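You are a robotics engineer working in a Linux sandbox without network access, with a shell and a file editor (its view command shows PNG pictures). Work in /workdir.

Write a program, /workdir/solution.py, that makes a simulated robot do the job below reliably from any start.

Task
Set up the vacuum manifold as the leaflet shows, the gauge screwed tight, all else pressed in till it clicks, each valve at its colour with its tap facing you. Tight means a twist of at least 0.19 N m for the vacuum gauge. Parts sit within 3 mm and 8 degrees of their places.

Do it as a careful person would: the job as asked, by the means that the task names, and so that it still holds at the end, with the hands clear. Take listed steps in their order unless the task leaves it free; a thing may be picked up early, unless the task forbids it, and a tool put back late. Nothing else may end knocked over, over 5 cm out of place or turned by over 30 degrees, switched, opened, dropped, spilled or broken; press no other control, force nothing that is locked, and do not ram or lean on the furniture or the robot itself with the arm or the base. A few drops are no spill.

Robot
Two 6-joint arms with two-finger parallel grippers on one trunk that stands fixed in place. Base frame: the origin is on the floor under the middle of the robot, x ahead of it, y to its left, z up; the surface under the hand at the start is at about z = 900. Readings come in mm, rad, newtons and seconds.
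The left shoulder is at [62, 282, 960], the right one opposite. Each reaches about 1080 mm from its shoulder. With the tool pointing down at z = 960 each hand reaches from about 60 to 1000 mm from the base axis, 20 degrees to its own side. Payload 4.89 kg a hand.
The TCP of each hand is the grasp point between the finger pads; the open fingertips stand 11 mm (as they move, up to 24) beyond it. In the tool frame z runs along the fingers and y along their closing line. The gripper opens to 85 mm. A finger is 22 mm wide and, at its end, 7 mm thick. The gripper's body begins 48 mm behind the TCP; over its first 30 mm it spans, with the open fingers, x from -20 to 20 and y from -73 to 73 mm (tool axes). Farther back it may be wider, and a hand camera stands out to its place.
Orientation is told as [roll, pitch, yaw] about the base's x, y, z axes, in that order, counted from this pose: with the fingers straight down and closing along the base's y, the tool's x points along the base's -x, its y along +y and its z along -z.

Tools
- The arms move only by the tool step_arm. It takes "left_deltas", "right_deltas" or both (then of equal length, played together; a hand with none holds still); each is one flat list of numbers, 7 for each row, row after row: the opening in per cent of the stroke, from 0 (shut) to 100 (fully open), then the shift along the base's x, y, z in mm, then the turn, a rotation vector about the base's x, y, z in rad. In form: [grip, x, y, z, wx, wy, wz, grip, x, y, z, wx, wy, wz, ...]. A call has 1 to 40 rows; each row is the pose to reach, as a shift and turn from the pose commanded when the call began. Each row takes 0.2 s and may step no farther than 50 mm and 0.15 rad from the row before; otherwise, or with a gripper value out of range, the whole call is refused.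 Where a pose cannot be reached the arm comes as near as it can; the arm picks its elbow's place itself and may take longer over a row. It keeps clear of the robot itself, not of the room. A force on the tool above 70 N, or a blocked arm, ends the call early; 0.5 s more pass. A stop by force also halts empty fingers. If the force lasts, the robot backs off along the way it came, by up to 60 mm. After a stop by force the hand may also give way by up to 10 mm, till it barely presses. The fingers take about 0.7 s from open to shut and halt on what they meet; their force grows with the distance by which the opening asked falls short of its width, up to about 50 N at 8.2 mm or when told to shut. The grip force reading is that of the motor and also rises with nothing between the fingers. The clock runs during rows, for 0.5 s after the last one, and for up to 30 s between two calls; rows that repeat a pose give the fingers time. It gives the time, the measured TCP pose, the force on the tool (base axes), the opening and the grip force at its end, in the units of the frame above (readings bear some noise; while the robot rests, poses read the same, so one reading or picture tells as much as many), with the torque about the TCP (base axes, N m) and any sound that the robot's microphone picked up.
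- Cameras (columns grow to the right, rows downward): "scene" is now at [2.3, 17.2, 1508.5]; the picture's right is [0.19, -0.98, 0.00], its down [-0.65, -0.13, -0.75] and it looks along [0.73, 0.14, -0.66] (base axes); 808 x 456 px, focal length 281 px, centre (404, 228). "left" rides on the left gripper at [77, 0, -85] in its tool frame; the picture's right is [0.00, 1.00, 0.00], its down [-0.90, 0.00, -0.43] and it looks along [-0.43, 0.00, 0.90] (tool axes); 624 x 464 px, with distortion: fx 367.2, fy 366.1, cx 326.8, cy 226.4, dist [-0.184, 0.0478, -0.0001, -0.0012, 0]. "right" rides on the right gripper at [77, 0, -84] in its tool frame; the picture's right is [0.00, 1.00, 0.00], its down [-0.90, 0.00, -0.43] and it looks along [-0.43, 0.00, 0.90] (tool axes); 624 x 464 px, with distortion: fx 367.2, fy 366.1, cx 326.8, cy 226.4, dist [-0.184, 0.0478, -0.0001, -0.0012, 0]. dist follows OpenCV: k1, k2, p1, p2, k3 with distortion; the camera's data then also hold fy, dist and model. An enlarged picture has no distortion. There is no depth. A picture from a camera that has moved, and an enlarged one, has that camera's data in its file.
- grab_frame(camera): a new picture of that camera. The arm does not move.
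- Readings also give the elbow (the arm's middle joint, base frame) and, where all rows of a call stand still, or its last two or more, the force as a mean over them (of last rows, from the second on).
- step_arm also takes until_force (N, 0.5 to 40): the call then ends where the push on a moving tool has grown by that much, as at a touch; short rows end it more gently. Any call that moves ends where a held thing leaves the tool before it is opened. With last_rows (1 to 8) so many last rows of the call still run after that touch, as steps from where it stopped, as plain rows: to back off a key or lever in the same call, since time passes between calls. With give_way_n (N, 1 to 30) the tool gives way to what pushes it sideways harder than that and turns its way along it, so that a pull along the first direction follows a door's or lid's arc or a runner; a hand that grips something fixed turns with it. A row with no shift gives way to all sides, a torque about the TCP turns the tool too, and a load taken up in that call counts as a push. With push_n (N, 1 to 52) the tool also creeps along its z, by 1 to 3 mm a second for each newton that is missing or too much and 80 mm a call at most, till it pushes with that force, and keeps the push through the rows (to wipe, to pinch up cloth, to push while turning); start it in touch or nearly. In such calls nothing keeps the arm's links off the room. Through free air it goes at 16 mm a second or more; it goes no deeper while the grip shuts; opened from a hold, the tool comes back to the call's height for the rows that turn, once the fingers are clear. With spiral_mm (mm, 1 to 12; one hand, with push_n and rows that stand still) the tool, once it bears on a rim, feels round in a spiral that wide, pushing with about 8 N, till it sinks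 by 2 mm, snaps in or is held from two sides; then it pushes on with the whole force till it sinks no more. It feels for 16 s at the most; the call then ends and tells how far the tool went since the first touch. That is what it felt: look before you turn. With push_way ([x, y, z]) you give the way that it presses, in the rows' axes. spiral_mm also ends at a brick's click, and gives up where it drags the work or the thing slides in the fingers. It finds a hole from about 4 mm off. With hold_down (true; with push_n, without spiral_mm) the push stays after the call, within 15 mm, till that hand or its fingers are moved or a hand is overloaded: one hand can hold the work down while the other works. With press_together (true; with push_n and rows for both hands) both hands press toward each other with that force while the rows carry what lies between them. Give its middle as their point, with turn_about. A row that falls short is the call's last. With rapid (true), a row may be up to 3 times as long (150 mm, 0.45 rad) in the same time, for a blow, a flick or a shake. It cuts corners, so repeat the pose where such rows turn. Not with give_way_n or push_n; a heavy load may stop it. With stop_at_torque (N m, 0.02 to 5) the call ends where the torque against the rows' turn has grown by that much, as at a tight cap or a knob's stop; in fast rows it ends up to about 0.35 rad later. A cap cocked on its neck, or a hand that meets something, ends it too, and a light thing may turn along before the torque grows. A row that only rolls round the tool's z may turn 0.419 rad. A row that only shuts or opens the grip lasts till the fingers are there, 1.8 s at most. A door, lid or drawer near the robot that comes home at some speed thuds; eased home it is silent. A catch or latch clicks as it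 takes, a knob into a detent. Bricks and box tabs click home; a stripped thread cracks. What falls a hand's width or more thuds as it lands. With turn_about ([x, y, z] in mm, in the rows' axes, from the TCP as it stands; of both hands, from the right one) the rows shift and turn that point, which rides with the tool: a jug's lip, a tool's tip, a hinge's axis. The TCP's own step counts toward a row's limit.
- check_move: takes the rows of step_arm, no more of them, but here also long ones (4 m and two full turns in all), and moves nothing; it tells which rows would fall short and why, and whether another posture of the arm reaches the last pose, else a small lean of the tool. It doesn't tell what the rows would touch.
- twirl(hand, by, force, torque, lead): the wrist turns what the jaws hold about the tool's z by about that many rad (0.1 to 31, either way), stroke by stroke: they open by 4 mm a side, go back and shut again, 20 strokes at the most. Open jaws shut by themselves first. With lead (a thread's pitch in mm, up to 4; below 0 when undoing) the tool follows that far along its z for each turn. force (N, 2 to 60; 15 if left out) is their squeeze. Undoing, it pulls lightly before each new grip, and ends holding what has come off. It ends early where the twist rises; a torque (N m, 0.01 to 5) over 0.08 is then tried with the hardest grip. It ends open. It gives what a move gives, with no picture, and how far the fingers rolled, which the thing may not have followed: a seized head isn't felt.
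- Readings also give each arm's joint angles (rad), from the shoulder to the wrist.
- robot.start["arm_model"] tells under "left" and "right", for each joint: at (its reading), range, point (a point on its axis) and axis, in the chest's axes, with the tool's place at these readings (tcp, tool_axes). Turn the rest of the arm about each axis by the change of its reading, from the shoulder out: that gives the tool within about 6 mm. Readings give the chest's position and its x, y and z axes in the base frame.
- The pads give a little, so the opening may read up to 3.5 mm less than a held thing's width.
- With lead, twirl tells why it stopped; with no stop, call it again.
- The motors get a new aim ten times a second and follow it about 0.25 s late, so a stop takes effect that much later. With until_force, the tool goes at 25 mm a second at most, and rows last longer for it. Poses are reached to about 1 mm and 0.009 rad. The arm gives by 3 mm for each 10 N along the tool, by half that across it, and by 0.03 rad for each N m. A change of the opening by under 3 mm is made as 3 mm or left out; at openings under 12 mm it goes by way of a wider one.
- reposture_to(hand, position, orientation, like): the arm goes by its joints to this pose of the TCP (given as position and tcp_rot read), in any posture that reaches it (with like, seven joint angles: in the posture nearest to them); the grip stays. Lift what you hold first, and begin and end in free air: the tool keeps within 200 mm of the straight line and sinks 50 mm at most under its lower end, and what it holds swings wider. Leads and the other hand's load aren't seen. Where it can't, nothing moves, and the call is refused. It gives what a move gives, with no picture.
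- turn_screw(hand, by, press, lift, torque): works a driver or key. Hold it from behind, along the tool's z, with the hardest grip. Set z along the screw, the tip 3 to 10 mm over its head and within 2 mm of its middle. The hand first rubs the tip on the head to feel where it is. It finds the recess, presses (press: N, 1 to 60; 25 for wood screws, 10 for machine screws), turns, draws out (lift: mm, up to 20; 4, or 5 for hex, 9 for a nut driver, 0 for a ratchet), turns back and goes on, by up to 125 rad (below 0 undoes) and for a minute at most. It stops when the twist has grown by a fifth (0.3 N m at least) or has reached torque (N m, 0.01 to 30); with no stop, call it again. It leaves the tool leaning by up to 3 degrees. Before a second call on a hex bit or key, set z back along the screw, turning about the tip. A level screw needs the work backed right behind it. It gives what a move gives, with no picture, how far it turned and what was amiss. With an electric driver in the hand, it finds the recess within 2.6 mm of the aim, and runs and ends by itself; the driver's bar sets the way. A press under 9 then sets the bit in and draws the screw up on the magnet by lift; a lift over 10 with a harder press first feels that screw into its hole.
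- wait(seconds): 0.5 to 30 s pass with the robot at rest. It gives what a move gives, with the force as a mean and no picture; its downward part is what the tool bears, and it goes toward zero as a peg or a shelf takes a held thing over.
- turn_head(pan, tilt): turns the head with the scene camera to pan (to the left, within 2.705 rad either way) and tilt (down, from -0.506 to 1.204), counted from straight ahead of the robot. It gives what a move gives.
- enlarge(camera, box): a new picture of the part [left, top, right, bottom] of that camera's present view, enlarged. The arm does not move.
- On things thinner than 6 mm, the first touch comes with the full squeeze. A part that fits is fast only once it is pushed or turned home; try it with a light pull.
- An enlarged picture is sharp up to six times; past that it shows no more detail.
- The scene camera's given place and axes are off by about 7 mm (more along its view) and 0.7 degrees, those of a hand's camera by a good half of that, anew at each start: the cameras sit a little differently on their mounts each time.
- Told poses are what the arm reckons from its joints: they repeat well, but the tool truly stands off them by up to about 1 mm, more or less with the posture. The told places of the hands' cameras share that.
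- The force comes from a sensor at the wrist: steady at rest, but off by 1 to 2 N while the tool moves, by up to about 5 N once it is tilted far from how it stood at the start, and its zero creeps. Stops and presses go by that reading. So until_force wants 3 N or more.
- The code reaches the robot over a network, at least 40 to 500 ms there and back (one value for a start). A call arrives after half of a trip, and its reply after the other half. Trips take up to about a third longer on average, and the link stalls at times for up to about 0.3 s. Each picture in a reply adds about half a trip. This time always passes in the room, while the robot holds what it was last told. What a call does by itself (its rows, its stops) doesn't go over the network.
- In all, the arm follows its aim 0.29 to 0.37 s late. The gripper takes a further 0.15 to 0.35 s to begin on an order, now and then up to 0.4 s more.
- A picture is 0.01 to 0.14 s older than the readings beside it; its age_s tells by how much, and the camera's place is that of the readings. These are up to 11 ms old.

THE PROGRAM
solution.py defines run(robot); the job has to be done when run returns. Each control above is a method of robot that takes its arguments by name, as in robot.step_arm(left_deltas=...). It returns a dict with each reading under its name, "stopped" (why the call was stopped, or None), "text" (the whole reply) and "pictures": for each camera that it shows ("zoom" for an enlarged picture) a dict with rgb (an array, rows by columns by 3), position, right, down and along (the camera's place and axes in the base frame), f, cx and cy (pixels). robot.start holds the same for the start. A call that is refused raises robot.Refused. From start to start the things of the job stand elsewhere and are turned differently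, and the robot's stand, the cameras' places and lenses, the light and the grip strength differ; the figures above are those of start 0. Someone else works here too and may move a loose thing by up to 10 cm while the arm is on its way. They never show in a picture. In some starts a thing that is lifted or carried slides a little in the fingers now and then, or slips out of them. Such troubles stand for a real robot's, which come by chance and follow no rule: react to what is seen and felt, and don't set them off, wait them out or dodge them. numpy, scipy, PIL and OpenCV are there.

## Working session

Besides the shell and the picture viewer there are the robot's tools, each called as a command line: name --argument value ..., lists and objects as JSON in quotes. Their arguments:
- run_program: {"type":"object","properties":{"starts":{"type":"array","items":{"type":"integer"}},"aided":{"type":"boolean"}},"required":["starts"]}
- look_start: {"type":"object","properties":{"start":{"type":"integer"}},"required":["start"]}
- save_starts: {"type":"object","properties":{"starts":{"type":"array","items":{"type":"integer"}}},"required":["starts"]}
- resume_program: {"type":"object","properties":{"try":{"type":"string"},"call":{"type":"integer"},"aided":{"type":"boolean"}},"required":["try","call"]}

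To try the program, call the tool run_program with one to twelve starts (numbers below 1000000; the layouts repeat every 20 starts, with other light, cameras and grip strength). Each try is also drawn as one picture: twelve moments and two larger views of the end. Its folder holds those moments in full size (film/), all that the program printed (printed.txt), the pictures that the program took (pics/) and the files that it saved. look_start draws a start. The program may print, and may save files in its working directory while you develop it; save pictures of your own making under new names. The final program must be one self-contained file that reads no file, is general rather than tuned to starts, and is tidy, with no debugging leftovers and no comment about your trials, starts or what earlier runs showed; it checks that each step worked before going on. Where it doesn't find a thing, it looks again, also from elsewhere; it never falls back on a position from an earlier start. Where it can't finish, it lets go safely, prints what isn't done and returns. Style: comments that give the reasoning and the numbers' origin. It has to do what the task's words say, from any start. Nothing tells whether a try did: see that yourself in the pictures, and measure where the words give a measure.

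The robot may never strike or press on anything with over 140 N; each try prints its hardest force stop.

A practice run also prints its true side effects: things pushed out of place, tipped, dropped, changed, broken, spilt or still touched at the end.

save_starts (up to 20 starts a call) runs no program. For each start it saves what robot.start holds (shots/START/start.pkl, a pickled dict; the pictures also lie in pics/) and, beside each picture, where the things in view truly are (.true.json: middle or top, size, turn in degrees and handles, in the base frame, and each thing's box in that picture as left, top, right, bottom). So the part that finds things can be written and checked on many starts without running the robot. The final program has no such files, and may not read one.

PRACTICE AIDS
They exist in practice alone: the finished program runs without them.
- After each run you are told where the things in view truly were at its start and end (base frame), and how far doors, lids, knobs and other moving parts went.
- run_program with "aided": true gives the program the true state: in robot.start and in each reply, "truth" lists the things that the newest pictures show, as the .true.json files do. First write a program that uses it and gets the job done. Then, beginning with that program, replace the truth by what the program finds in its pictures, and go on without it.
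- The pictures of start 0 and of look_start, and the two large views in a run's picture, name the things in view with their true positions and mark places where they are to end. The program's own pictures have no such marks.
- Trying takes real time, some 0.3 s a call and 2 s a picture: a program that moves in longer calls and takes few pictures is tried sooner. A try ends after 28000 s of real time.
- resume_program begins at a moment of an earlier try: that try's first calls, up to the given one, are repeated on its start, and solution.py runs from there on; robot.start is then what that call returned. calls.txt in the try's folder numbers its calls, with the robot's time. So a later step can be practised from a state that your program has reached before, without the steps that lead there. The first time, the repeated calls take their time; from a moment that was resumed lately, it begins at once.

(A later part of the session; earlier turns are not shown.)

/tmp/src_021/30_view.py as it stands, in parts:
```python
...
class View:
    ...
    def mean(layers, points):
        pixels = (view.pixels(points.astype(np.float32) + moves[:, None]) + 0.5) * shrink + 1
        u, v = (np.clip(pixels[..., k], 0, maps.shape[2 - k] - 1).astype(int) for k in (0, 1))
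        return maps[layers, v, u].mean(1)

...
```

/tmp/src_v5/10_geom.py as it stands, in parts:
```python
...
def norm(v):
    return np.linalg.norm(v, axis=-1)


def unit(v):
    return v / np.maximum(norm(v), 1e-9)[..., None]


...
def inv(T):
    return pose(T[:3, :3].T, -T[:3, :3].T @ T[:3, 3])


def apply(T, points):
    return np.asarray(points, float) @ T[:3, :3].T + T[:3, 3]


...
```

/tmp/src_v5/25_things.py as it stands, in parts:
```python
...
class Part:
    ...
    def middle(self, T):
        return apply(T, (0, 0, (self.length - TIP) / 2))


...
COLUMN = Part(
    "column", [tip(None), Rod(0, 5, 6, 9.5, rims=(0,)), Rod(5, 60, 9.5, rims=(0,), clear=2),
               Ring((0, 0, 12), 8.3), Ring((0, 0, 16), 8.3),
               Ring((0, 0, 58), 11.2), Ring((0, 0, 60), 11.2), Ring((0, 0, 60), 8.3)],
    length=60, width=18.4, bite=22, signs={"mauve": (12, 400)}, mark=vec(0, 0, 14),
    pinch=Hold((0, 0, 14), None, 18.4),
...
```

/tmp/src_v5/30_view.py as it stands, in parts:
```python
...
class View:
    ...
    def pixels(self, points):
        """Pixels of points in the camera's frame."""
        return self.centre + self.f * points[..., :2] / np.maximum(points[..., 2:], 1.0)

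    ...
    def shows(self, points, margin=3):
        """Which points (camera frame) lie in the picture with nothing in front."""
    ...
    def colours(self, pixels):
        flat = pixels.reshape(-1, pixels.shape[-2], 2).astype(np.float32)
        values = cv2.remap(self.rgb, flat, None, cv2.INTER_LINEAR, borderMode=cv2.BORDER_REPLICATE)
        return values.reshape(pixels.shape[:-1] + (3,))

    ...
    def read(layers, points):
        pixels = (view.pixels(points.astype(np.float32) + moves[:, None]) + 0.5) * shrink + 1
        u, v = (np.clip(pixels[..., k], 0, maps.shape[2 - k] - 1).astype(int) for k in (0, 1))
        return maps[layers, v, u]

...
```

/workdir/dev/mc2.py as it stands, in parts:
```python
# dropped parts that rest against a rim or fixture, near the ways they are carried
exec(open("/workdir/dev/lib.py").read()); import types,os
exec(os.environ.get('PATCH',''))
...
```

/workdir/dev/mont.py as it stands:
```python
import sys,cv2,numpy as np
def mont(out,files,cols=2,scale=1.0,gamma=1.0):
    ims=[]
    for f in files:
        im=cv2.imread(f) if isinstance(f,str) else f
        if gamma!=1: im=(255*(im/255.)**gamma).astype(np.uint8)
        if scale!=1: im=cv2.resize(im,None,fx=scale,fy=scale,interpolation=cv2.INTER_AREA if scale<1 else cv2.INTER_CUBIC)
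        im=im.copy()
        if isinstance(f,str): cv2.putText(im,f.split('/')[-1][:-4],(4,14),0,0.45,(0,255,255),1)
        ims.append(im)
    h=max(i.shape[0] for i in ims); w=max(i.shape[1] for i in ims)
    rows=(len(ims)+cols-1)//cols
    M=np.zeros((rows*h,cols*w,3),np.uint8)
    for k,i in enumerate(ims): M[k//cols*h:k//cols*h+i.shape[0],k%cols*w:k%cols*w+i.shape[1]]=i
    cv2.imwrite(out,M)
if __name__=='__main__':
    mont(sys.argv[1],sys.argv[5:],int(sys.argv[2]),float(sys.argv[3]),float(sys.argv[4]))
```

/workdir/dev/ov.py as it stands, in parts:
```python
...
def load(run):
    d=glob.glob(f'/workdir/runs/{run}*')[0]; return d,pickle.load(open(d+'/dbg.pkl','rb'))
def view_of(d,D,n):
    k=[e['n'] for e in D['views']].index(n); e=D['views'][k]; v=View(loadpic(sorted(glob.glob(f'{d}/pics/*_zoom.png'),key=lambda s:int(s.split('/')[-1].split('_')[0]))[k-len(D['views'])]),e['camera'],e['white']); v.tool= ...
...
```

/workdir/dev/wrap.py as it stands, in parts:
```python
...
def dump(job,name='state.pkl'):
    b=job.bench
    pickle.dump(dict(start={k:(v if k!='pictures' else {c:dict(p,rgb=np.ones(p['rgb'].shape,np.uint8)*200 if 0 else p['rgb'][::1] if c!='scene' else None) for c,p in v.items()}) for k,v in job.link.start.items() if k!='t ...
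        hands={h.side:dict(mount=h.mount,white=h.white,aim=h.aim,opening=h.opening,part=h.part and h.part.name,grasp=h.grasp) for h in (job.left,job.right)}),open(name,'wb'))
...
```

View /workdir/v/a.png

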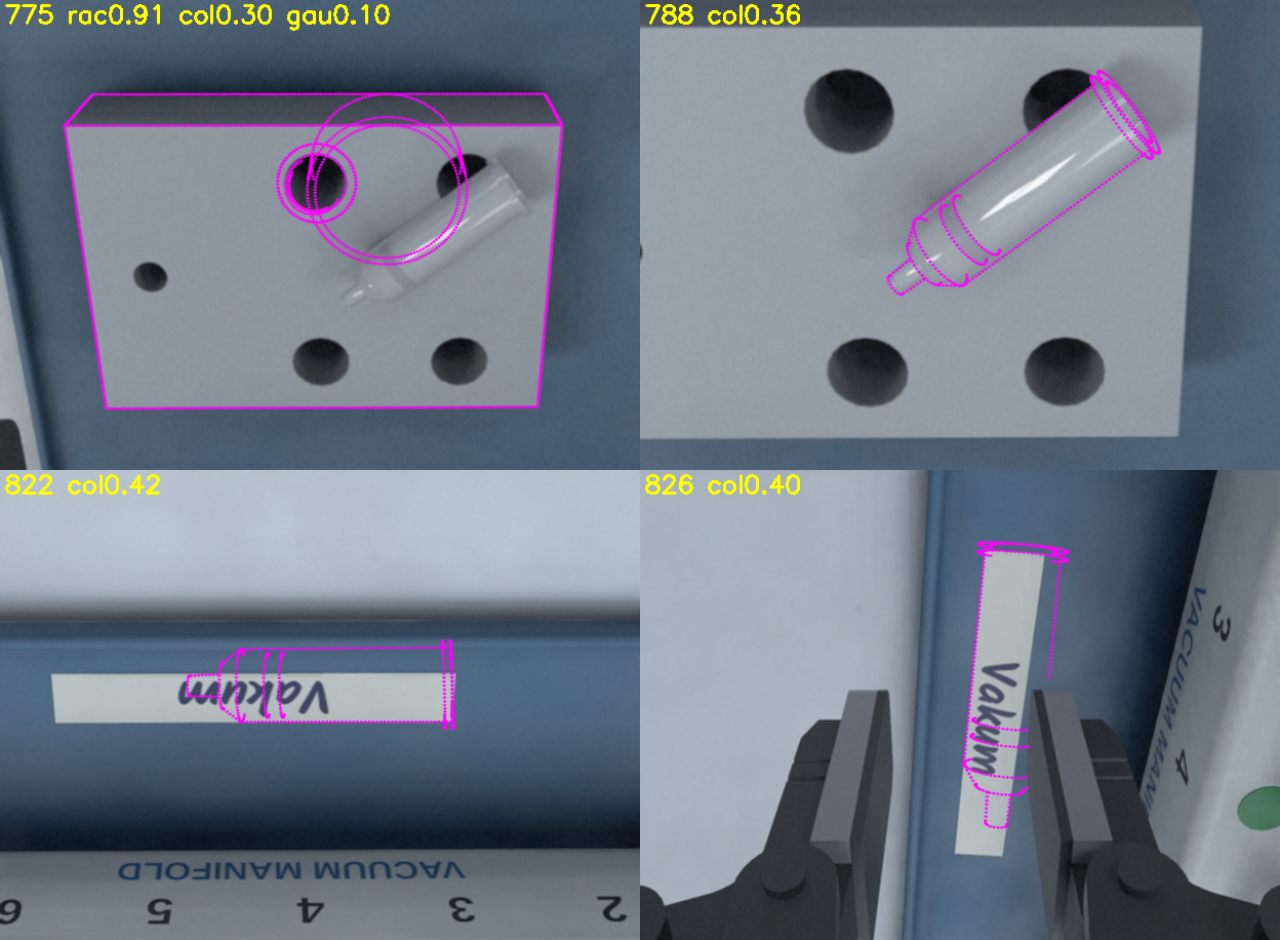

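```bash
cd /workdir && cat src/30_view.py src/25_things.py
```

```text
# ---------------------------------------------------------------------------
# Pictures, and fitting shapes to their edges.
# ---------------------------------------------------------------------------
# Brightness and two colour differences; the colour ones count more, as they
# mark a part's border but not a shadow's.
CHANNELS = np.array([[0.33, 0.34, 0.33], [1.0, 0.0, -1.0], [-0.6, 1.2, -0.6]], np.float32)


# Bounds on log(red / green), log(blue / green) and brightness, with the bench's
# white as 1.  They lie half way between the things' measured colours.
COLOURS = {
    "red": ((0.55, 9), (-0.6, 0.5), (0.1, 9)),
    "yellow": ((-0.05, 0.5), (-9, -0.6), (0.1, 9)),
    "brass": ((0.08, 0.7), (-9, -0.3), (0.03, 9)),
    "green": ((-9, -0.4), (-9, -0.2), (0.05, 9)),
    "blue": ((-9, -0.15), (0.4, 9), (0.15, 9)),
    "black": ((-0.14, 0.2), (-0.2, 0.13), (-9, 0.42)),
    "dark": ((-0.24, 0.2), (-0.2, 0.2), (-9, 0.6)),  # glossy black, which mirrors the tray
    "white": ((-0.15, 0.2), (-0.3, 0.12), (0.45, 9)),
    "mauve": ((-0.2, 0.3), (-0.1, 0.35), (0.25, 9)),
    "tray": ((-0.45, -0.13), (0.09, 0.36), (0.15, 0.8)),
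}


def colour_map(rgb, colour):
    """How well (0 to 1) pixels, divided by the bench's white, show a colour."""
    r, g, b = np.moveaxis(np.log(rgb + 0.02), -1, 0)  # 0.02 keeps dark grain out
    # Seen through plastic, mauve is so faint that only its lack of green tells it.
    match = np.clip((r + b - 2 * g) / 0.09, 0, 1) if colour == "mauve" else 1.0
    for value, (low, high) in zip((r - g, b - g, rgb.max(-1)), COLOURS[colour]):
        match = match * np.clip(0.5 + np.minimum(value - low, high - value) / 0.1, 0, 1)
    return match


def bench_white(rgb):
    """The colour of the bench top: the bright part of a picture that is full of it."""
    pixels = rgb[::4, ::4].reshape(-1, 3).astype(np.float32)
    order = np.argsort(pixels.sum(1))
    return np.median(pixels[order[len(order) * 6 // 10:len(order) * 9 // 10]], 0)


class View:
    """An undistorted picture with its camera's pose, and the bench's colour in it."""

    def __init__(self, picture, camera, white):
        self.camera, self.white = camera, white
        self.f = picture["f"]
        self.centre = vec(picture["cx"], picture["cy"]) - 0.5  # pixel middles
        self.rgb = cv2.GaussianBlur(picture["rgb"].astype(np.float32), (0, 0), 0.8)
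        self.size = vec(*self.rgb.shape[1::-1])
        self.screens = []  # (pose, shapes) of what may hide things
        self.tool = None  # the pose of the hand that took it

    def pixels(self, points):
        """Pixels of points in the camera's frame."""
        return self.centre + self.f * points[..., :2] / np.maximum(points[..., 2:], 1.0)

    def ray(self, pixels):
        flat = (np.asarray(pixels, float) - self.centre) / self.f
        return np.concatenate([flat, np.ones_like(flat[..., :1])], -1) @ self.camera[:3, :3].T

    def at_height(self, pixels, z):
        ray, eye = self.ray(pixels), self.camera[:3, 3]
        return eye + ray * (z - eye[2]) / np.minimum(ray[..., 2:], -1e-3)

    def shows(self, points, margin=3):
        """Which points (camera frame) lie in the picture with nothing in front."""
        pixels = self.pixels(points)
        seen = ((pixels > margin) & (pixels < self.size - margin)).all(1) & (points[:, 2] > 20)
        for place, shapes in self.screens:
            back = inv(place) @ self.camera
            seen &= ~hidden(shapes, apply(back, points), back[:3, 3])
        return seen

    def colours(self, pixels):
        flat = pixels.reshape(-1, pixels.shape[-2], 2).astype(np.float32)
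        values = cv2.remap(self.rgb, flat, None, cv2.INTER_LINEAR, borderMode=cv2.BORDER_REPLICATE)
        return values.reshape(pixels.shape[:-1] + (3,))

    def blobs(self, colour, z, smallest, largest):
        """Middles (pixels) of the patches of a colour whose area in mm2, if they lie at
        height z, is in this range; the largest first."""
        mask = (colour_map(self.rgb / self.white, colour) > 0.5).astype(np.uint8)
        _, _, stats, middles = cv2.connectedComponentsWithStats(mask)
        depth = apply(inv(self.camera), self.at_height(middles, z))[:, 2]
        areas = stats[:, cv2.CC_STAT_AREA] * (depth / self.f) ** 2
        return [middles[i] for i in np.argsort(-areas) if i and smallest < areas[i] < largest]


def match_edges(view, shapes, place, reach, gap):
    """Search across each visible edge of the shapes (posed in the camera's frame)
    for the picture's edge, up to `reach` mm away.  Gives the model points, the
    edge normals, the pixels found, the edges' strength (0 to 1) and mm per pixel."""
    points, tangents = outline(shapes, inv(place)[:3, 3], gap)
    seen = view.shows(apply(place, points))
    points, tangents = points[seen], tangents[seen]
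    if len(points) < 4:
        return None
    local = apply(place, points)
    pixels = view.pixels(local)
    along = unit(view.pixels(apply(place, points + 0.1 * tangents)) - pixels)
    normals = along[:, ::-1] * (1, -1)
    scale = np.median(local[:, 2]) / view.f
    span = max(reach / scale, 2.5)
    stride = max(1.0, span / 12)
    offsets = stride * np.arange(-math.ceil(span / stride) - 2, math.ceil(span / stride) + 3)
    line = pixels[:, None] + normals[:, None] * offsets[:, None]
    # Three parallel profiles: their mean has less grain, and their difference
    # gives away edges that cross the model's instead of following it.
    side = along[:, None] * 1.5 * stride
    left, middle, right = (view.colours(line + k * side) @ CHANNELS.T for k in (-1, 0, 1))
    profile = (left + middle + right) / 3
    light = profile[..., 0].mean(1, keepdims=True) + 25
    across = norm(profile[:, 2:] - profile[:, :-2]) / light
    crossing = norm(right - left)[:, 1:-1] / light / 1.5
    inner = across[:, 1:-1]
    clean = np.maximum(inner - crossing[:, 1:-1], 0)
    strength = clean ** 2 / (clean ** 2 + 0.05 ** 2)
    peaks = (inner >= across[:, :-2]) & (inner >= across[:, 2:])
    merit = peaks * strength * clean ** 0.3 * np.exp(-(offsets[2:-2] / span) ** 2)
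    rows, best = np.arange(len(points)), merit.argmax(1)
    a, b, c = (across[rows, best + k] for k in range(3))
    fine = np.clip(0.5 * (a - c) / np.minimum(a - 2 * b + c, -1e-6), -0.5, 0.5)
    found = pixels + normals * (offsets[best + 2] + fine * stride)[:, None]
    return points, normals, found, (strength * peaks)[rows, best], scale


def fit(sights, start, prior, reaches, gap=1.2):
    """Adjust parameters till the models' edges lie on the pictures' edges.

    sights: (view, shapes, function from parameters to pose in the camera's frame).
    prior: function from parameters to residuals in standard deviations.
    Gives the parameters and, for each sight, the share of edges that match."""
    x, tiny = np.array(start, float), 1e-4
    for reach in reaches:
        trials = [x] + list(x + tiny * np.eye(len(x)))
        columns, weights, tolerances = [], [], []
        for view, shapes, place in sights:
            match = match_edges(view, shapes, place(x), reach, gap)
            if match:
                points, normals, found, strength, scale = match
                columns.append([((view.pixels(apply(place(t), points)) - found) * normals).sum(1)
                                * scale for t in trials])
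                # Errors of neighbouring edge points aren't independent; 0.15 mm plus
                # half a pixel each gives the priors their due.
                weights.append(strength / (0.15 + 0.5 * scale) ** 2)
                tolerances.append(np.full(len(points), max(0.3 * reach, 0.6 * scale)))
        if not columns:
            break
        errors, weight, tolerance = (np.concatenate(v, -1) for v in (columns, weights, tolerances))
        beliefs = np.array([prior(t) for t in trials])
        J, K = (errors[1:] - errors[0]).T / tiny, (beliefs[1:] - beliefs[0]).T / tiny
        change = np.zeros(len(x))
        for _ in range(4):  # reweighting drops the edges that belong to something else
            w = weight / (1 + ((errors[0] + J @ change) / tolerance) ** 2) ** 2
            change = -np.linalg.solve(J.T @ (J * w[:, None]) + K.T @ K + 1e-3 * np.eye(len(x)),
                                      J.T @ (w * errors[0]) + K.T @ beliefs[0])
        x = x + change
    return x, [agreement(view, shapes, place(x), gap) for view, shapes, place in sights]


def agreement(view, shapes, place, gap=1.2):
    """Share of the model's visible edges that have a picture edge right at them, less
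    where the colours are wrong.  True fits give 0.5 to 0.9, false ones up to 0.3."""
    match = match_edges(view, shapes, place, 0.6, gap)
    if not match:
        return 0.0
    points, normals, found, strength, scale = match
    pixels = view.pixels(apply(place, points))
    miss = ((pixels - found) * normals).sum(1) * scale
    paint = [colour_map(view.colours(view.pixels(points)) / view.white, colour).mean()
             for colour, points in painted(view, shapes, place)]
    return float(strength * np.exp(-(miss / (0.25 + 0.7 * scale)) ** 2) @ shares(pixels * scale, gap)
                 * (0.25 + 0.75 * np.mean(paint or 1)))


def shares(points, gap):
    """Weights that sum to 1, by which points that crowd within a gap count as one.  Else
    any straight edge would do for all the rings of a part that is seen from the side."""
    weights = 1 / np.maximum(1 - norm(points[:, None] - points) / gap, 0).sum(1)
    return weights / weights.sum()


def painted(view, shapes, place, margin=3):
    """Each colour that should show, with its points in the camera's frame."""
    for colour, points in patches(shapes, inv(place)[:3, 3]).items():
        points = apply(place, points)
        points = points[view.shows(points, margin)]
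        if len(points):
            yield colour, points


def refine(view, shapes, guess, slack, reach, gap=1.0, belief=lambda T: []):
    """How well shapes fit a view at their best pose near a guess, and that pose.
    `slack` is how far off the guess may be: three shifts and three turns.
    `belief` gives more that is known of a pose, in standard deviations."""
    x, scores = fit([(view, shapes, lambda x: inv(view.camera) @ nudged(guess, x))], np.zeros(6),
                    lambda x: np.r_[x / slack, belief(nudged(guess, x))],
                    np.geomspace(reach, 0.5, 7), gap)
    return scores[0], nudged(guess, x)


def best_of(results):
    return max(results, key=lambda result: result[0], default=(0.0, None))


def edge_maps(image):
    """For eight directions, how clear an edge (0 to 1) runs across each pixel."""
    channels = image @ CHANNELS.T
    light = cv2.blur(channels[..., 0], (7, 7)) + 25
    gx, gy = (cv2.Sobel(channels, cv2.CV_32F, *order) / 4 for order in ((1, 0), (0, 1)))
    maps = []
    for a in np.arange(8) * math.pi / 8:
        cos, sin = math.cos(a), math.sin(a)
        clean = np.maximum(norm(cos * gx + sin * gy) - 1.5 * norm(cos * gy - sin * gx), 0) / light
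        maps.append(clean ** 2 / (clean ** 2 + 0.08 ** 2))
    return np.array(maps)


def search(view, shapes, poses, shifts, tolerance, gap=None):
    """Try each pose with each shift.  Gives (score, pose) for each pose's best
    shift, best first.  Edges count when they are within about `tolerance` mm."""
    eye, gap = inv(view.camera), gap or 1.5 * tolerance
    depth = np.median([apply(eye, T[:3, 3])[2] for T in poses])
    shrink = min(1.0, depth / view.f / tolerance)
    small = cv2.resize(view.rgb, None, fx=shrink, fy=shrink, interpolation=cv2.INTER_AREA)
    colours = list(dict.fromkeys(shape.colour for shape in shapes if shape.colour))
    maps = list(edge_maps(small)) + [colour_map(small / view.white, c) for c in colours]
    maps = np.pad(np.array(maps), ((0, 0), (1, 1), (1, 1)))  # nothing counts outside the picture
    moves, ranked = (shifts @ eye[:3, :3].T).astype(np.float32), []

    def read(layers, points):
        pixels = (view.pixels(points.astype(np.float32) + moves[:, None]) + 0.5) * shrink + 1
        u, v = (np.clip(pixels[..., k], 0, maps.shape[2 - k] - 1).astype(int) for k in (0, 1))
        return maps[layers, v, u]

    for T in poses:
        place = eye @ T
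        points, tangents = outline(shapes, inv(place)[:3, 3], gap)
        seen = view.shows(apply(place, points), margin=-1e6)
        if seen.sum() < 6:
            continue
        points, tangents = apply(place, points[seen]), tangents[seen] @ place[:3, :3].T
        along = view.pixels(points + 0.1 * tangents) - view.pixels(points)
        directions = np.round(np.arctan2(along[:, 0], -along[:, 1]) * 8 / math.pi).astype(int) % 8
        paint = [read(8 + colours.index(c), p).mean(1) for c, p in painted(view, shapes, place, -1e6)]
        weights = shares(view.pixels(points) * depth / view.f, gap)
        score = read(directions, points) @ weights * (0.25 + 0.75 * np.mean(paint or [1], 0))
        ranked.append((float(score.max()), shift(shifts[score.argmax()]) @ T))
    return sorted(ranked, key=lambda entry: -entry[0])


# ---------------------------------------------------------------------------
# The things of the job.  Sizes come from fitting these shapes to close-ups.
# ---------------------------------------------------------------------------
# The leaflet's order of the ports, from the end away from the gauge.
PORT_COLOURS = ("red", "yellow", "black", "green", "blue", "black")

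# Manifold: the origin is the middle of the row of ports, at their tops; x points
# away from the side with the dots, which is the side that faces the robot.
PORTS = [vec(0, 100 - 40 * i, 0) for i in range(6)]
BOSS = vec(0, -149, 0)
MANIFOLD_HEIGHT = 60
MANIFOLD = ([Rod(-12, 0, 7.5, at=p, rims=(1,)) for p in PORTS] + [Ring(p, 4.56) for p in PORTS]
            + [Ring(p + (-21, 0, -11.8), 6.45, c) for p, c in zip(PORTS, PORT_COLOURS)]
            + [Rod(-12, 0, 10.4, at=BOSS, rims=(1,)), Ring(BOSS, 6.66)])
# Boxes round its body, its hose barb and its two feet.
MANIFOLD_BULK = ([Block((-34, -169, -70), (27, 127, -12)), Block((-9, -192, -70), (1, -160, -28))]
                 + [Block((-54, y, -70), (46, y + 30, -52)) for y in (-157, 92)])

# A way to take a part: the point between the pads and their closing line (None for
# any line across the axis), the width there, a cost against better ways, and where
# on the pads the point may lie: off their middle, and up from their ends.
Hold = collections.namedtuple("Hold", "point line width cost offsets depths",
                              defaults=(0.0, (0, -3.5, 3.5, -7, 7), (5.5, 4.0, 2.5, 1.0)))
# The pinch of a lying part's tip.  The pads' edge stays 2.3 mm from the shoulder: four
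# times the error with which camera and arm together place it.
TIP_PINCH = Hold((0, 0, -5), None, 5.6, 0.0, (8.3,))
BY_TIP = TIP_PINCH._replace(cost=1.5, offsets=(-8.3, 8.3))  # the same, either way round


class Part:
    """A kind of part.  Its origin is at its shoulder, with z up; the tip (or the
    gauge's thread) reaches 9 mm below that."""

    def __init__(self, name, shapes, length, width, bite, signs, mark, pinch, holds, rests, least, sure):
        self.name, self.shapes, self.length = name, shapes, length
        self.width, self.bite = width, bite  # held round its top: the width, and how far down
        self.signs = signs  # for each telling colour, the least and most that shows, in mm2
        self.mark = mark  # about the middle of what has those colours
        self.pinch, self.holds = pinch, holds  # a hold that leaves its top free, and any others
        self.rests = rests  # the ways it may lie or stand
        # The agreement that counts as a find, and one that no wrong pose of it reaches.
        self.least, self.sure = least, sure
        self.grain = max(1.2, width / 20)  # mm between the poses that a search tries
        self.hull = hull(shapes, 3)
        self.trunk = max((s for s in shapes if isinstance(s, Rod)), key=lambda rod: rod.high - rod.low)

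    def foot(self, T):
        """Height of its lowest point."""
        return apply(T, self.hull)[:, 2].min()

    def middle(self, T):
        return apply(T, (0, 0, (self.length - TIP) / 2))


TIP = 9
YAWS = np.radians(np.arange(0, 360, 15))
# The round bodies feel twelve-sided: pads that shut on them roll them to these lines.
FLATS = [rot(yaw * Z) @ X for yaw in YAWS[1::2]]
ON_END = [np.eye(3), DOWN]


def lying(rolls, tilts):
    return [rot(yaw * Z) @ rot(math.radians(90 - tilt) * Y) @ rot(math.radians(90 + roll) * Z)
            for yaw in YAWS for roll in rolls for tilt in tilts]


def tip(colour):
    return Rod(-TIP, 0, 2.66, 2.97, colour, rims=(0,))


def valve(colour):
    """The tap points along x.  Lying flat, a valve rests on one end of the handle,
    with the tap 15 degrees above level; on a rim it takes other rolls and tilts.  Tap down,
    it rests on the handle alone, or on the handle and one of its own ends."""
    shapes = [tip("white"), Rod(0, 32, 7, colour="white"), Ring((0, 0, 32), 4.65),
              Rod(-9, -5.5, 4.8, colour=colour, axis=X, at=(0, 0, 11), rims=(0,)),
              Rod(5.5, 12, 4.8, colour=colour, axis=X, at=(0, 0, 11), rims=()),
              Block((12, -11, 7.5), (18, 11, 14.5), 1.0, colour)]
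    holds = [Hold((0, 0, 28.5), None, 14), Hold((0, 0, 11.5), Z, 41, 1.0),
             Hold((4.5, 0, 11), X, 27, 1.5), BY_TIP]
    # The handle's upper end stands out even where the body is hemmed in.
    holds += [Hold((15, y, 11), Z, 7, 2.0, depths=(2.5, 1.0, 0.0)) for y in (-8, 8)]
    rests = (lying((-10, 15, 50, 90, 130, 165, 190), (0, -18, 18)) + lying((270,), (0, -32, 43))
             + [rot(yaw * Z) @ R for yaw in YAWS for R in ON_END])
    return Part(f"{colour} valve", shapes, length=32, width=14, bite=13, signs={colour: (30, 900)},
                mark=vec(13, 0, 11), pinch=TIP_PINCH, holds=holds, rests=rests, least=0.42, sure=0.65)


VALVES = {colour: valve(colour) for colour in PORT_COLOURS if colour != "black"}
STOPPER = Part(
    "stopper", [tip("black"), Rod(0, 16, 6.9, colour="black"), Rod(16, 18, 6.9, 5.5, rims=(1,))],
    length=18, width=13.8, bite=11, signs={"black": (30, 900)}, mark=vec(0, 0, 7), pinch=TIP_PINCH,
    holds=[Hold((0, 0, 8), None, 13.8), Hold((0, 0, 4.5), Z, 27, 1.0), BY_TIP]
    # Corner to corner, no more askew than the pads' friction holds with ease.
    + [Hold((1.3 * side, 0, 4.5), rot(side * 0.3 * Y) @ Z, 28.1, 1.8) for side in (-1, 1)],
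    rests=lying((0,), (0, -20, 20)) + ON_END, least=0.42, sure=0.58)
# Clear plastic, through which the two edges of its filter show.  The thin lip round
# its mouth is seen, but the pads shut on the tube as if it weren't there.
COLUMN = Part(
    "column", [tip(None), Rod(0, 5, 6, 9.5, rims=(0,)), Rod(5, 60, 9.5, rims=(0,), clear=2),
               Ring((0, 0, 12), 8.3), Ring((0, 0, 16), 8.3),
               Ring((0, 0, 58), 11.2), Ring((0, 0, 60), 11.2), Ring((0, 0, 60), 8.3)],
    length=60, width=18.4, bite=22, signs={"mauve": (12, 400)}, mark=vec(0, 0, 14),
    pinch=Hold((0, 0, 14), None, 18.4),
    holds=[Hold((0, 0, z), None, 18.4, 0.01 * abs(z - 32)) for z in (12, 32, 54)],
    rests=lying((0,), (0, -25, 25, 45, 65)) + ON_END, least=0.39, sure=0.52)
# Toppled, it rests on the rims of its thread and case, 41 degrees above level, or on its
# side; against a fixture it takes any tilt.
GAUGE = Part(
    "gauge", [Rod(-TIP, 0, 4.85, colour="brass", rims=(0,)), Rod(0, 11.8, 8.5, colour="brass", rims=(0,)),
              Rod(11.8, 33.6, 23.5, clear=1.5),
              Ring((0, 0, 33.8), 21.2, "white"), Patch(Ring((0, 0, 11.8), 18).edges(None, 8)[0], "dark"),
              Patch(Ring((0, 0, 23), 22.3).edges(None, 8)[0], "dark")],
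    length=34, width=47.6, bite=18, mark=vec(0, 0, 23),
    signs={"white": (800, 2600), "black": (350, 4000), "brass": (100, 500)},
    pinch=Hold((0, 0, -2), None, 18, 0.0, (0,)), holds=[Hold((0, 0, 24), None, 47.6)],
    rests=lying((15,), (0, 41, 20, 65, -22, -45, -68)) + ON_END, least=0.37, sure=0.55)
KIT = {GAUGE: 1, STOPPER: 2, COLUMN: 4, **dict.fromkeys(VALVES.values(), 1)}  # how many of each


def frame(*corners, inset=0.0):
    """Lines round a polygon, each ending `inset` short of its corners."""
    corners = np.array(corners, float)
    return [Line(a + inset * unit(b - a), b - inset * unit(b - a))
            for a, b in zip(corners, np.roll(corners, 1, 0))]


# What is only in the way.  The origins of these lie on the tray's floor, but the
# leaflet's: it is an A3 board that leans back by 30 degrees from its lower right corner.
TRAY_FLOOR = 4  # above the bench


def tray_border(out):
    x, y = 150 + out, 420 + out
    return frame((x, y, 4), (x, -y, 4), (-x, -y, 4), (-x, y, 4), inset=18)


# The colours on either side tell the rim's outer edge from its inner one.
TRAY = tray_border(0) + [Patch(outline(tray_border(out), None, 30)[0], colour)
                         for out, colour in ((-4, "tray"), (4, "white"))]
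HOLDER = ([Block((-55, -75, 0), (55, 75, 16))]
          + [Ring((x, y, 16), 3.4) for x in (-35, 35) for y in (-55, 0, 55)])
RACK = [Block((-55, -80, 0), (55, 80, 34))]
COLUMN_HOLES = [shift(x, y, 34) for x in (-35, 35) for y in (0, 50)]
RACKED_AT = {COLUMN: 13, GAUGE: 34}  # heights of their shoulders in the rack
LEAFLET = frame((0, 0, 0), (0, 420, 0), (150, 420, 260), (150, 0, 260))


def fingertips(width):
    """How far the fingertips stand beyond the TCP: each finger swings on a 57.5 mm
    link, which stands 37 mm out and 44 mm ahead when the hand is open."""
    return 11 + math.sqrt(57.5 ** 2 - (37 - (STROKE - width) / 2) ** 2) - 44


def pads(width):
    """The edges of the two pads that the hand's camera sees best (tool frame)."""
    end, lines = fingertips(width), []
    for side in (-1, 1):
        for a, b in (((-11, 0, -34), (-11, 0, -5)), ((11, 6.6, -35), (11, 6.6, -5)),
                     ((10.4, .7, -2.6), (10.4, 5.6, -2.6)), ((11, 2.2, -37.4), (11, 6.2, -37.4))):
            lines.append(Line(*[(x, side * (width / 2 + y), end + z) for x, y, z in (a, b)]))
    return lines


def fingers(width):
    """Boxes round both fingers: the pad, its back, and the links that slope out from it."""
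    end, inner = fingertips(width), width / 2
    spans = ((11, inner, inner + 7, end - 38, end), (7.5, inner + 7, inner + 15, end - 38, end - 6),
             (14, inner + 3, min(inner + 34, 74), end - 54, end - 36),
             (14, inner, min(inner + 42, 74), end - 70, end - 54),
             (20, 0, max(64, inner + 31), -90, min(end - 62, -45)))
    return [Block((-x, side * y0, z0), (x, side * y1, z1)) for x, y0, y1, z0, z1 in spans for side in (-1, 1)]


WRIST = [Rod(-142, -70, 37.5), Block((40, -22, -125), (100, 22, -72))]  # body and camera
```

```bash
cd /workdir && ls runs | tr '\n' ' ' | cut -c1-2500; echo; for d in runs/*; do if [ -f $d/dbg.pkl ]; then n=$(ls $d/pics 2>/dev/null | wc -l); c=$(grep -c "spot .*col" $d/log.txt); [ $c -gt 0 ] && echo $d pics $n colspots $c; fi; done; cat dev/lib.py
```

```text
002_start0 003_start0 004_start0 005_start0 005_start5 006_start0 007_start0 008_start0 009_start0 010_start20 010_start21 010_start22 010_start23 010_start24 010_start25 010_start26 010_start27 010_start28 010_start29 011_start30 011_start31 011_start32 011_start33 011_start34 011_start35 011_start36 011_start37 011_start38 011_start39 012_start0 013_start0 014_start0 015_start0 016_start0 017_start0 018_start0 019_start40 019_start51 019_start53 020_start0 020_start11 021_start0 021_start11 022_start0 022_start11 022_start13 023_start41 023_start42 023_start43 023_start44 024_start45 024_start46 024_start47 024_start48 024_start49 024_start50 024_start52 024_start54 025_start48 026_start43 026_start46 027_start0 027_start1 027_start2 027_start3 027_start5 027_start7 028_start0 028_start2 028_start4 028_start6 029_start0 029_start13 029_start2 029_start8 030_start55 030_start56 030_start57 030_start58 030_start59 030_start60 030_start73 031_start0 031_start19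 031_start8 032_start61 032_start62 032_start63 032_start64 032_start65 032_start66 032_start67 032_start68 032_start69 032_start70 032_start71 032_start72 033_start62 033_start68 033_start69 033_start70 034_start9 035_start10 035_start13 035_start2 035_start9 036_start0 036_start13 036_start15 036_start6 037_start0 037_start12 037_start8 038_start0 038_start12 038_start8 039_start100 039_start74 039_start75 039_start76 039_start77 039_start78 039_start79 039_start80 040_start13 040_start75 040_start79 041_start81 041_start82 041_start83 041_start84 041_start85 041_start86 041_start87 041_start88 041_start89 041_start90 041_start91 041_start93 042_start0 042_start15 042_start3 042_start6 

runs/022_start0 pics 0 colspots 8
runs/022_start11 pics 0 colspots 41
runs/022_start13 pics 0 colspots 115
runs/027_start0 pics 0 colspots 2
runs/027_start2 pics 0 colspots 134
runs/027_start5 pics 0 colspots 9
runs/028_start0 pics 0 colspots 238
runs/028_start2 pics 0 colspots 169
runs/028_start6 pics 0 colspots 7
runs/029_start0 pics 0 colspots 19
runs/029_start13 pics 0 colspots 11
runs/029_start2 pics 0 colspots 92
runs/029_start8 pics 0 colspots 12
runs/036_start0 pics 1474 colspots 315
runs/036_start15 pics 2756 colspots 306
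runs/042_start0 pics 700 colspots 123
runs/042_start15 pics 384 colspots 5
runs/042_start3 pics 354 colspots 8
runs/042_start6 pics 436 colspots 40
import glob,pickle,sys,json,time
sys.path.insert(0,'/workdir/dev')
from mont import mont
for _f in sorted(glob.glob('/workdir/src/*.py')): exec(compile(open(_f).read(),_f,'exec'))
np.set_printoptions(precision=2,suppress=True,linewidth=160)
def told(pic): return pose(Rotation.from_matrix(np.stack([pic['right'],pic['down'],pic['along']],1)).as_matrix(),pic['position'])
def loadpic(path):
    p=json.load(open(path[:-4]+'.json')); p={k:(np.array(v) if isinstance(v,list) else v) for k,v in p.items()}; p['rgb']=cv2.imread(path)[...,::-1].copy(); return p
def draw(view,items,gamma=0.7,gap=0.6):
    im=(255*(np.clip(view.rgb[...,::-1],0,255)/255)**gamma).astype(np.uint8).copy()
    for shapes,place in items:
        P,_=outline(shapes,inv(place)[:3,3],gap); L=apply(place,P)
        if len(P)==0: continue
        for u in view.pixels(L[view.shows(L)]): cv2.circle(im,(int(u[0]*16),int(u[1]*16)),12,(255,0,255),-1,cv2.LINE_AA,4)
    return im
def geofit(make,g0,viewsets,reaches=(1.5,1,.6,.4,.3,.3),gap=0.8,sig=None):
    """joint fit of geometry g and a free pose per (view,place)"""
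    g=np.array(g0,float); places=[p.copy() for _,p in viewsets]; n=len(g)
    for reach in reaches:
        rows=[];rhs=[];N=n+6*len(places)
        for k,(v,_) in enumerate(viewsets):
            pl=places[k]; sh=make(g); m=match_edges(v,sh,pl,reach,gap)
            if not m: continue
            P,nr,fo,st,sc=m; e=((v.pixels(apply(pl,P))-fo)*nr).sum(1)*sc
            J=np.zeros((len(P),N)); eye=inv(pl)[:3,3]
            from scipy.spatial import cKDTree
            A,At=join([s.edges(eye,gap) for s in sh]); idx=cKDTree(np.c_[A]).query(P)[1]
            for i in range(n):
                for d in(1e-3,-1e-3):
                    B,_=join([s.edges(eye,gap) for s in make(g+d*np.eye(n)[i])])
                    if len(B)==len(A): J[:,i]=(((v.pixels(apply(pl,B[idx]))-fo)*nr).sum(1)*sc-e)/d; break
            for i in range(6): J[:,n+6*k+i]=(((v.pixels(apply(pl@step6(1e-4*np.eye(6)[i]),P))-fo)*nr).sum(1)*sc-e)/1e-4
            w=np.sqrt(st)/(1+(e/max(.3*reach,.6*sc))**2)/(.05+.5*sc)
            rows.append(J*w[:,None]); rhs.append(-e*w)
        J=np.vstack(rows+[np.diag(np.r_[1/np.array(sig if sig is not None else [1.]*n),np.tile([.3,.3,.3,5,5,5],len(places))])]); r=np.concatenate(rhs+[np.zeros(N)])
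        d=np.linalg.lstsq(J,r,rcond=None)[0]; g+=d[:n]
        places=[p@step6(d[n+6*k:n+6*k+6]) for k,p in enumerate(places)]
    return g,places
import os
def logs(pattern='runs/01[012]_start*'):
    for d in sorted(glob.glob('/workdir/'+pattern),key=lambda s:int(s.split('start')[1])):
        if os.path.exists(d+'/log.pkl'): yield int(d.split('start')[1]),pickle.load(open(d+'/log.pkl','rb'))
def bgr(p): return np.ascontiguousarray(p['rgb'][...,::-1]).astype(np.uint8)
def label(im,t): im=im.copy(); cv2.putText(im,str(t),(4,22),0,0.8,(0,255,255),2); return im
def calib(L,h):
    E=[e for e in L if e['tag']=='pads' and e['h']==h]; V=[View(e['pic'],MOUNT,1) for e in E]
    best=search(V[0],pads(E[0]['w']),[np.eye(4)],grid((10,10,14),0.8),0.8)[0]
    M0=inv(best[1])@MOUNT
    x,a=fit([(v,pads(e['w']),lambda x:inv(M0@step6(x))) for v,e in zip(V,E)],np.zeros(6),lambda x:x/np.r_[[3]*3,[.005]*3],(1.5,1,.7,.5,.4,.4),gap=.7)
    return M0@step6(x),a,best[0]
def geofit2(make,g0,viewsets,sig,psig,reaches=(2,1.5,1.2,1,.8,.6,.5,.4,.4),gap=0.7):
    """like geofit, with poses anchored to their start"""
    from scipy.spatial import cKDTree
    g=np.array(g0,float); n=len(g); xs=np.zeros((len(viewsets),6))
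    for reach in reaches:
        rows=[];rhs=[];N=n+xs.size
        for k,(v,p0) in enumerate(viewsets):
            pl=p0@step6(xs[k]); sh=make(g); m=match_edges(v,sh,pl,reach,gap)
            if not m: continue
            P,nr,fo,st,sc=m; e=((v.pixels(apply(pl,P))-fo)*nr).sum(1)*sc
            J=np.zeros((len(P),N)); eye=inv(pl)[:3,3]
            A,At=join([s.edges(eye,gap) for s in sh]); idx=cKDTree(A).query(P)[1]
            for i in range(n):
                for d in(1e-3,-1e-3):
                    B,_=join([s.edges(eye,gap) for s in make(g+d*np.eye(n)[i])])
                    if len(B)==len(A): J[:,i]=(((v.pixels(apply(pl,B[idx]))-fo)*nr).sum(1)*sc-e)/d; break
            for i in range(6): J[:,n+6*k+i]=(((v.pixels(apply(p0@step6(xs[k]+1e-4*np.eye(6)[i]),P))-fo)*nr).sum(1)*sc-e)/1e-4
            w=np.sqrt(st)/(1+(e/max(.3*reach,.6*sc))**2)/(.5+.5*sc)
            rows.append(J*w[:,None]); rhs.append(-e*w)
        S=np.r_[1/np.array(sig),np.tile(1/np.array(psig),len(xs))]
        d=np.linalg.lstsq(np.vstack(rows+[np.diag(S)]),np.concatenate(rhs+[-S*np.r_[g-g0,xs.ravel()]]),rcond=None)[0]; g+=d[:n]; xs+=d[n:].reshape(-1,6)
    return g,[p@step6(x) for (_,p),x in zip(viewsets,xs)]grep: runs/012_start0/log.txt: No such file or directory
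bash: [: -gt: unary operator expected
grep: runs/013_start0/log.txt: No such file or directory
bash: [: -gt: unary operator expected
```

```bash
cd /workdir && cat > dev/t_col.py <<'EOF'
# all column 'settle' fits of the aided drop runs, with truth and an ink statistic
import sys; sys.argv=['x']
exec(open('/workdir/dev/ov.py').read())
out=[]
for run in ['036_start0','036_start15','042_start0','042_start15','042_start3','042_start6']:
    d,D=load(run); best={}
    files=sorted(glob.glob(f'{d}/pics/*_zoom.png'),key=lambda s:int(s.split('/')[-1].split('_')[0]))
    for f in D['fits']:
        if f['name']=='column' and f['who']=='settle' and f['score']>0.27:
            key=(f['n'],)+tuple(np.round(COLUMN.middle(f['T'])/40).astype(int))
            if f['score']>best.get(key,{'score':0})['score']: best[key]=f
    for f in best.values():
        v=view_of(d,D,f['n']); T=f['T']; L=inv(f['camera'])@T
        tr=v.e['truth']
        out.append((run,f['n'],f['score'],T,L,v,tr))
print(len(out)); print(out[0][6][:3] if out[0][6] else None)
res=[]
for run,n,s,T,L,v,tr in out:
    eye=inv(L)[:3,3]; side=unit(np.cross(Z,eye))
    P=np.array([[z*Z+y*side for z in np.linspace(-12,64,153)] for y in np.linspace(-14,14,57)])
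    crop=v.colours(v.pixels(apply(L,P)))/v.white
    seen=v.shows(apply(L,P).reshape(-1,3)).reshape(P.shape[:2])
    res.append(dict(run=run,n=n,s=s,T=T,crop=crop,seen=seen,truth=tr,dist=norm(L[:3,3])))
pickle.dump(res,open('/tmp/cols.pkl','wb'))
EOF
timeout 570 python3 dev/t_col.py
```

```text
799
[{'name': 'vacuum gauge', 'centre': [611.0, -4.0, 977.0], 'size': [48.0, 48.0, 43.0], 'yaw': -27.0, 'tilt': 0, 'foot_top_z': [955.0, 998.0]}, {'name': 'luer stopper', 'centre': [611.0, 45.0, 969.0], 'size': [14.0, 14.0, 27.0], 'yaw': -106.0, 'tilt': 0, 'foot_top_z': [955.0, 982.0]}, {'name': 'luer stopper', 'centre': [611.0, 165.0, 969.0], 'size': [14.0, 14.0, 27.0], 'yaw': -108.0, 'tilt': 0, 'foot_top_z': [955.0, 982.0]}]
```

```bash
cd /workdir && cat > dev/t_col2.py <<'EOF'
exec(open('/workdir/dev/lib.py').read())
res=pickle.load(open('/tmp/cols.pkl','rb'))
names=set(t['name'] for r in res for t in (r['truth'] or [])); print(names)
seen=set(); U=[]
for r in res:
    m=COLUMN.middle(r['T']); c=[t for t in r['truth'] or [] if 'column' in t['name']]
    r['true']=any(norm(m-t['centre'])<9 for t in c)
    key=(r['run'],round(r['dist']/60),round(r['s'],1))+tuple(np.round(m/10).astype(int))
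    if key in seen: continue
    seen.add(key); U.append(r)
    g=r['crop'].mean(-1)[16:41,64:136]; ok=r['seen'][16:41,64:136]   # +-6 mm, z 20..56
    rel=g/np.median(g,1,keepdims=True)
    r['ink']=float((rel[ok]<0.75).mean()) if ok.any() else 0
T=[r for r in U if r['true']]; F=[r for r in U if not r['true']]
print(len(T),len(F))
F.sort(key=lambda r:-r['s']); T.sort(key=lambda r:r['s'])
def tile(r):
    im=np.clip(r['crop'][...,::-1]*220,0,255).astype(np.uint8); im=cv2.resize(im,None,fx=1.4,fy=1.4)
    im=np.vstack([np.zeros((14,im.shape[1],3),np.uint8),im]); cv2.putText(im,f"{r['run'][1:3]}/{r['run'][9:]} {r['n']} s{r['s']:.2f} i{r['ink']:.2f} d{r['dist']:.0f}",(1,11),0,0.4,(0,255,0) if r['true'] else (0,0,255),1); return im
ims=[tile(r) for r in T[:30]+F[:48]]
while len(ims)%6: ims.append(ims[0]*0)
cv2.imwrite('v/a.png',np.vstack([np.hstack(ims[i:i+6]) for i in range(0,len(ims),6)]))
print('true ink',sorted(round(r['ink'],2) for r in T)[::-1][:15])
EOF
python3 dev/t_col2.py
```

```text
{'red luer valve', 'valve holder', 'blue luer valve', 'foil cap', 'binding column', 'film box flap', 'luer stopper', 'column holder', 'green luer valve', 'vacuum gauge', 'vacuum manifold', 'conical flask', 'rear unit fourth drawer', 'manifold tray', 'sealing film box', 'yellow luer valve'}
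33 178
true ink [0.18, 0.04, 0.03, 0.03, 0.03, 0.02, 0.02, 0.01, 0.0, 0.0, 0.0, 0.0, 0.0, 0.0, 0.0]
```

View /workdir/v/a.png

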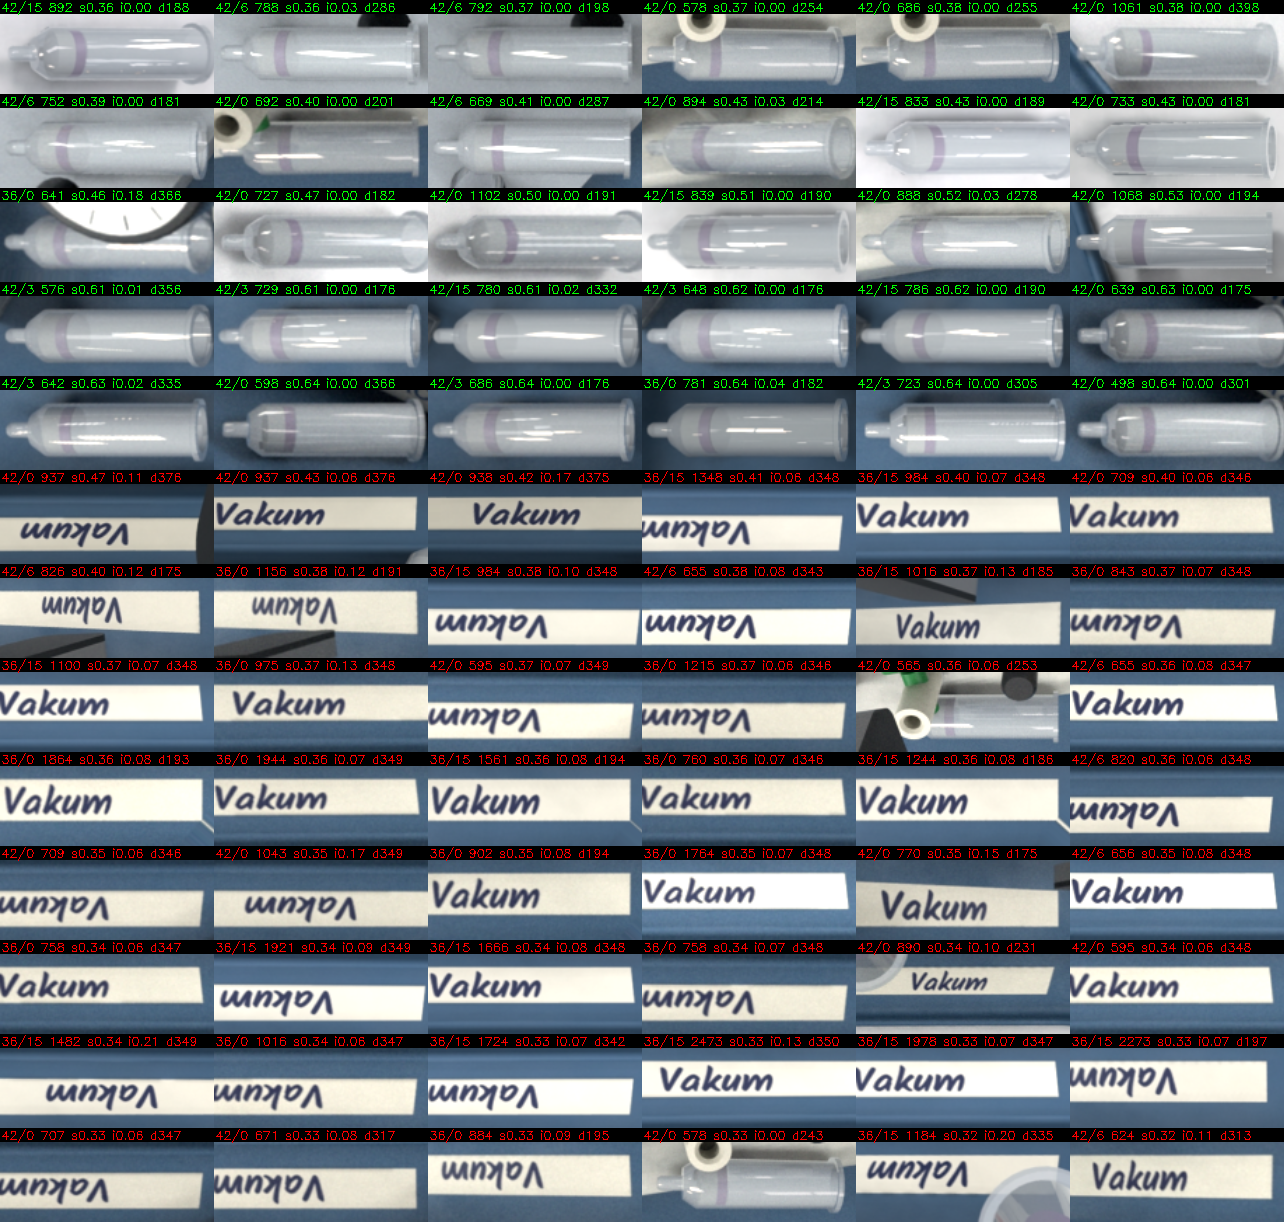

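```bash
cd /workdir && cat > dev/t_col2.py <<'EOF'
exec(open('/workdir/dev/lib.py').read())
res=pickle.load(open('/tmp/cols.pkl','rb'))
seen=set(); U=[]
for r in res:
    m=COLUMN.middle(r['T']); c=[t for t in r['truth'] or [] if 'column' in t['name']]
    r['true']=any(norm(m-t['centre'])<9 for t in c)
    key=(r['run'],round(r['dist']/60),round(r['s'],1))+tuple(np.round(m/10).astype(int))
    g=r['crop'].mean(-1)[14:43,36:136]; ok=r['seen'][14:43,36:136]   # +-7 mm, z 6..56
    r['ink']=float((g[ok]<0.65*np.median(g[ok])).mean()) if ok.any() else 0
    if key in seen: continue
    seen.add(key); U.append(r)
print('true ink',sorted(round(r['ink'],2) for r in res if r['true'])[::-1][:15])
T=[r for r in U if r['true']]; F=[r for r in U if not r['true'] and r['ink']<0.08]
print(len(T),len(F))
F.sort(key=lambda r:-r['s']); T.sort(key=lambda r:-r['ink'])
def tile(r):
    im=np.clip(r['crop'][...,::-1]*220,0,255).astype(np.uint8); im=cv2.resize(im,None,fx=1.4,fy=1.4)
    im=np.vstack([np.zeros((14,im.shape[1],3),np.uint8),im]); cv2.putText(im,f"{r['run'][1:3]}/{r['run'][9:]} {r['n']} s{r['s']:.2f} i{r['ink']:.2f} d{r['dist']:.0f}",(1,11),0,0.4,(0,255,0) if r['true'] else (0,0,255),1); return im
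ims=[tile(r) for r in T[:6]+F[:30]]
while len(ims)%6: ims.append(ims[0]*0)
cv2.imwrite('v/a.png',np.vstack([np.hstack(ims[i:i+6]) for i in range(0,len(ims),6)]))
print('false ink',sorted(round(r['ink'],2) for r in res if not r['true'] and r['s']>0.31)[:40])
EOF
python3 dev/t_col2.py
```

```text
true ink [0.18, 0.17, 0.03, 0.02, 0.02, 0.02, 0.02, 0.02, 0.02, 0.02, 0.01, 0.01, 0.01, 0.0, 0.0]
33 10
false ink [0.0, 0.0, 0.02, 0.03, 0.1, 0.12, 0.17, 0.18, 0.19, 0.19, 0.19, 0.2, 0.2, 0.2, 0.2, 0.2, 0.21, 0.21, 0.21, 0.21, 0.21, 0.21, 0.21, 0.21, 0.21, 0.21, 0.21, 0.21, 0.21, 0.21, 0.22, 0.22, 0.22, 0.22, 0.23, 0.23, 0.23, 0.23, 0.23, 0.23]
```

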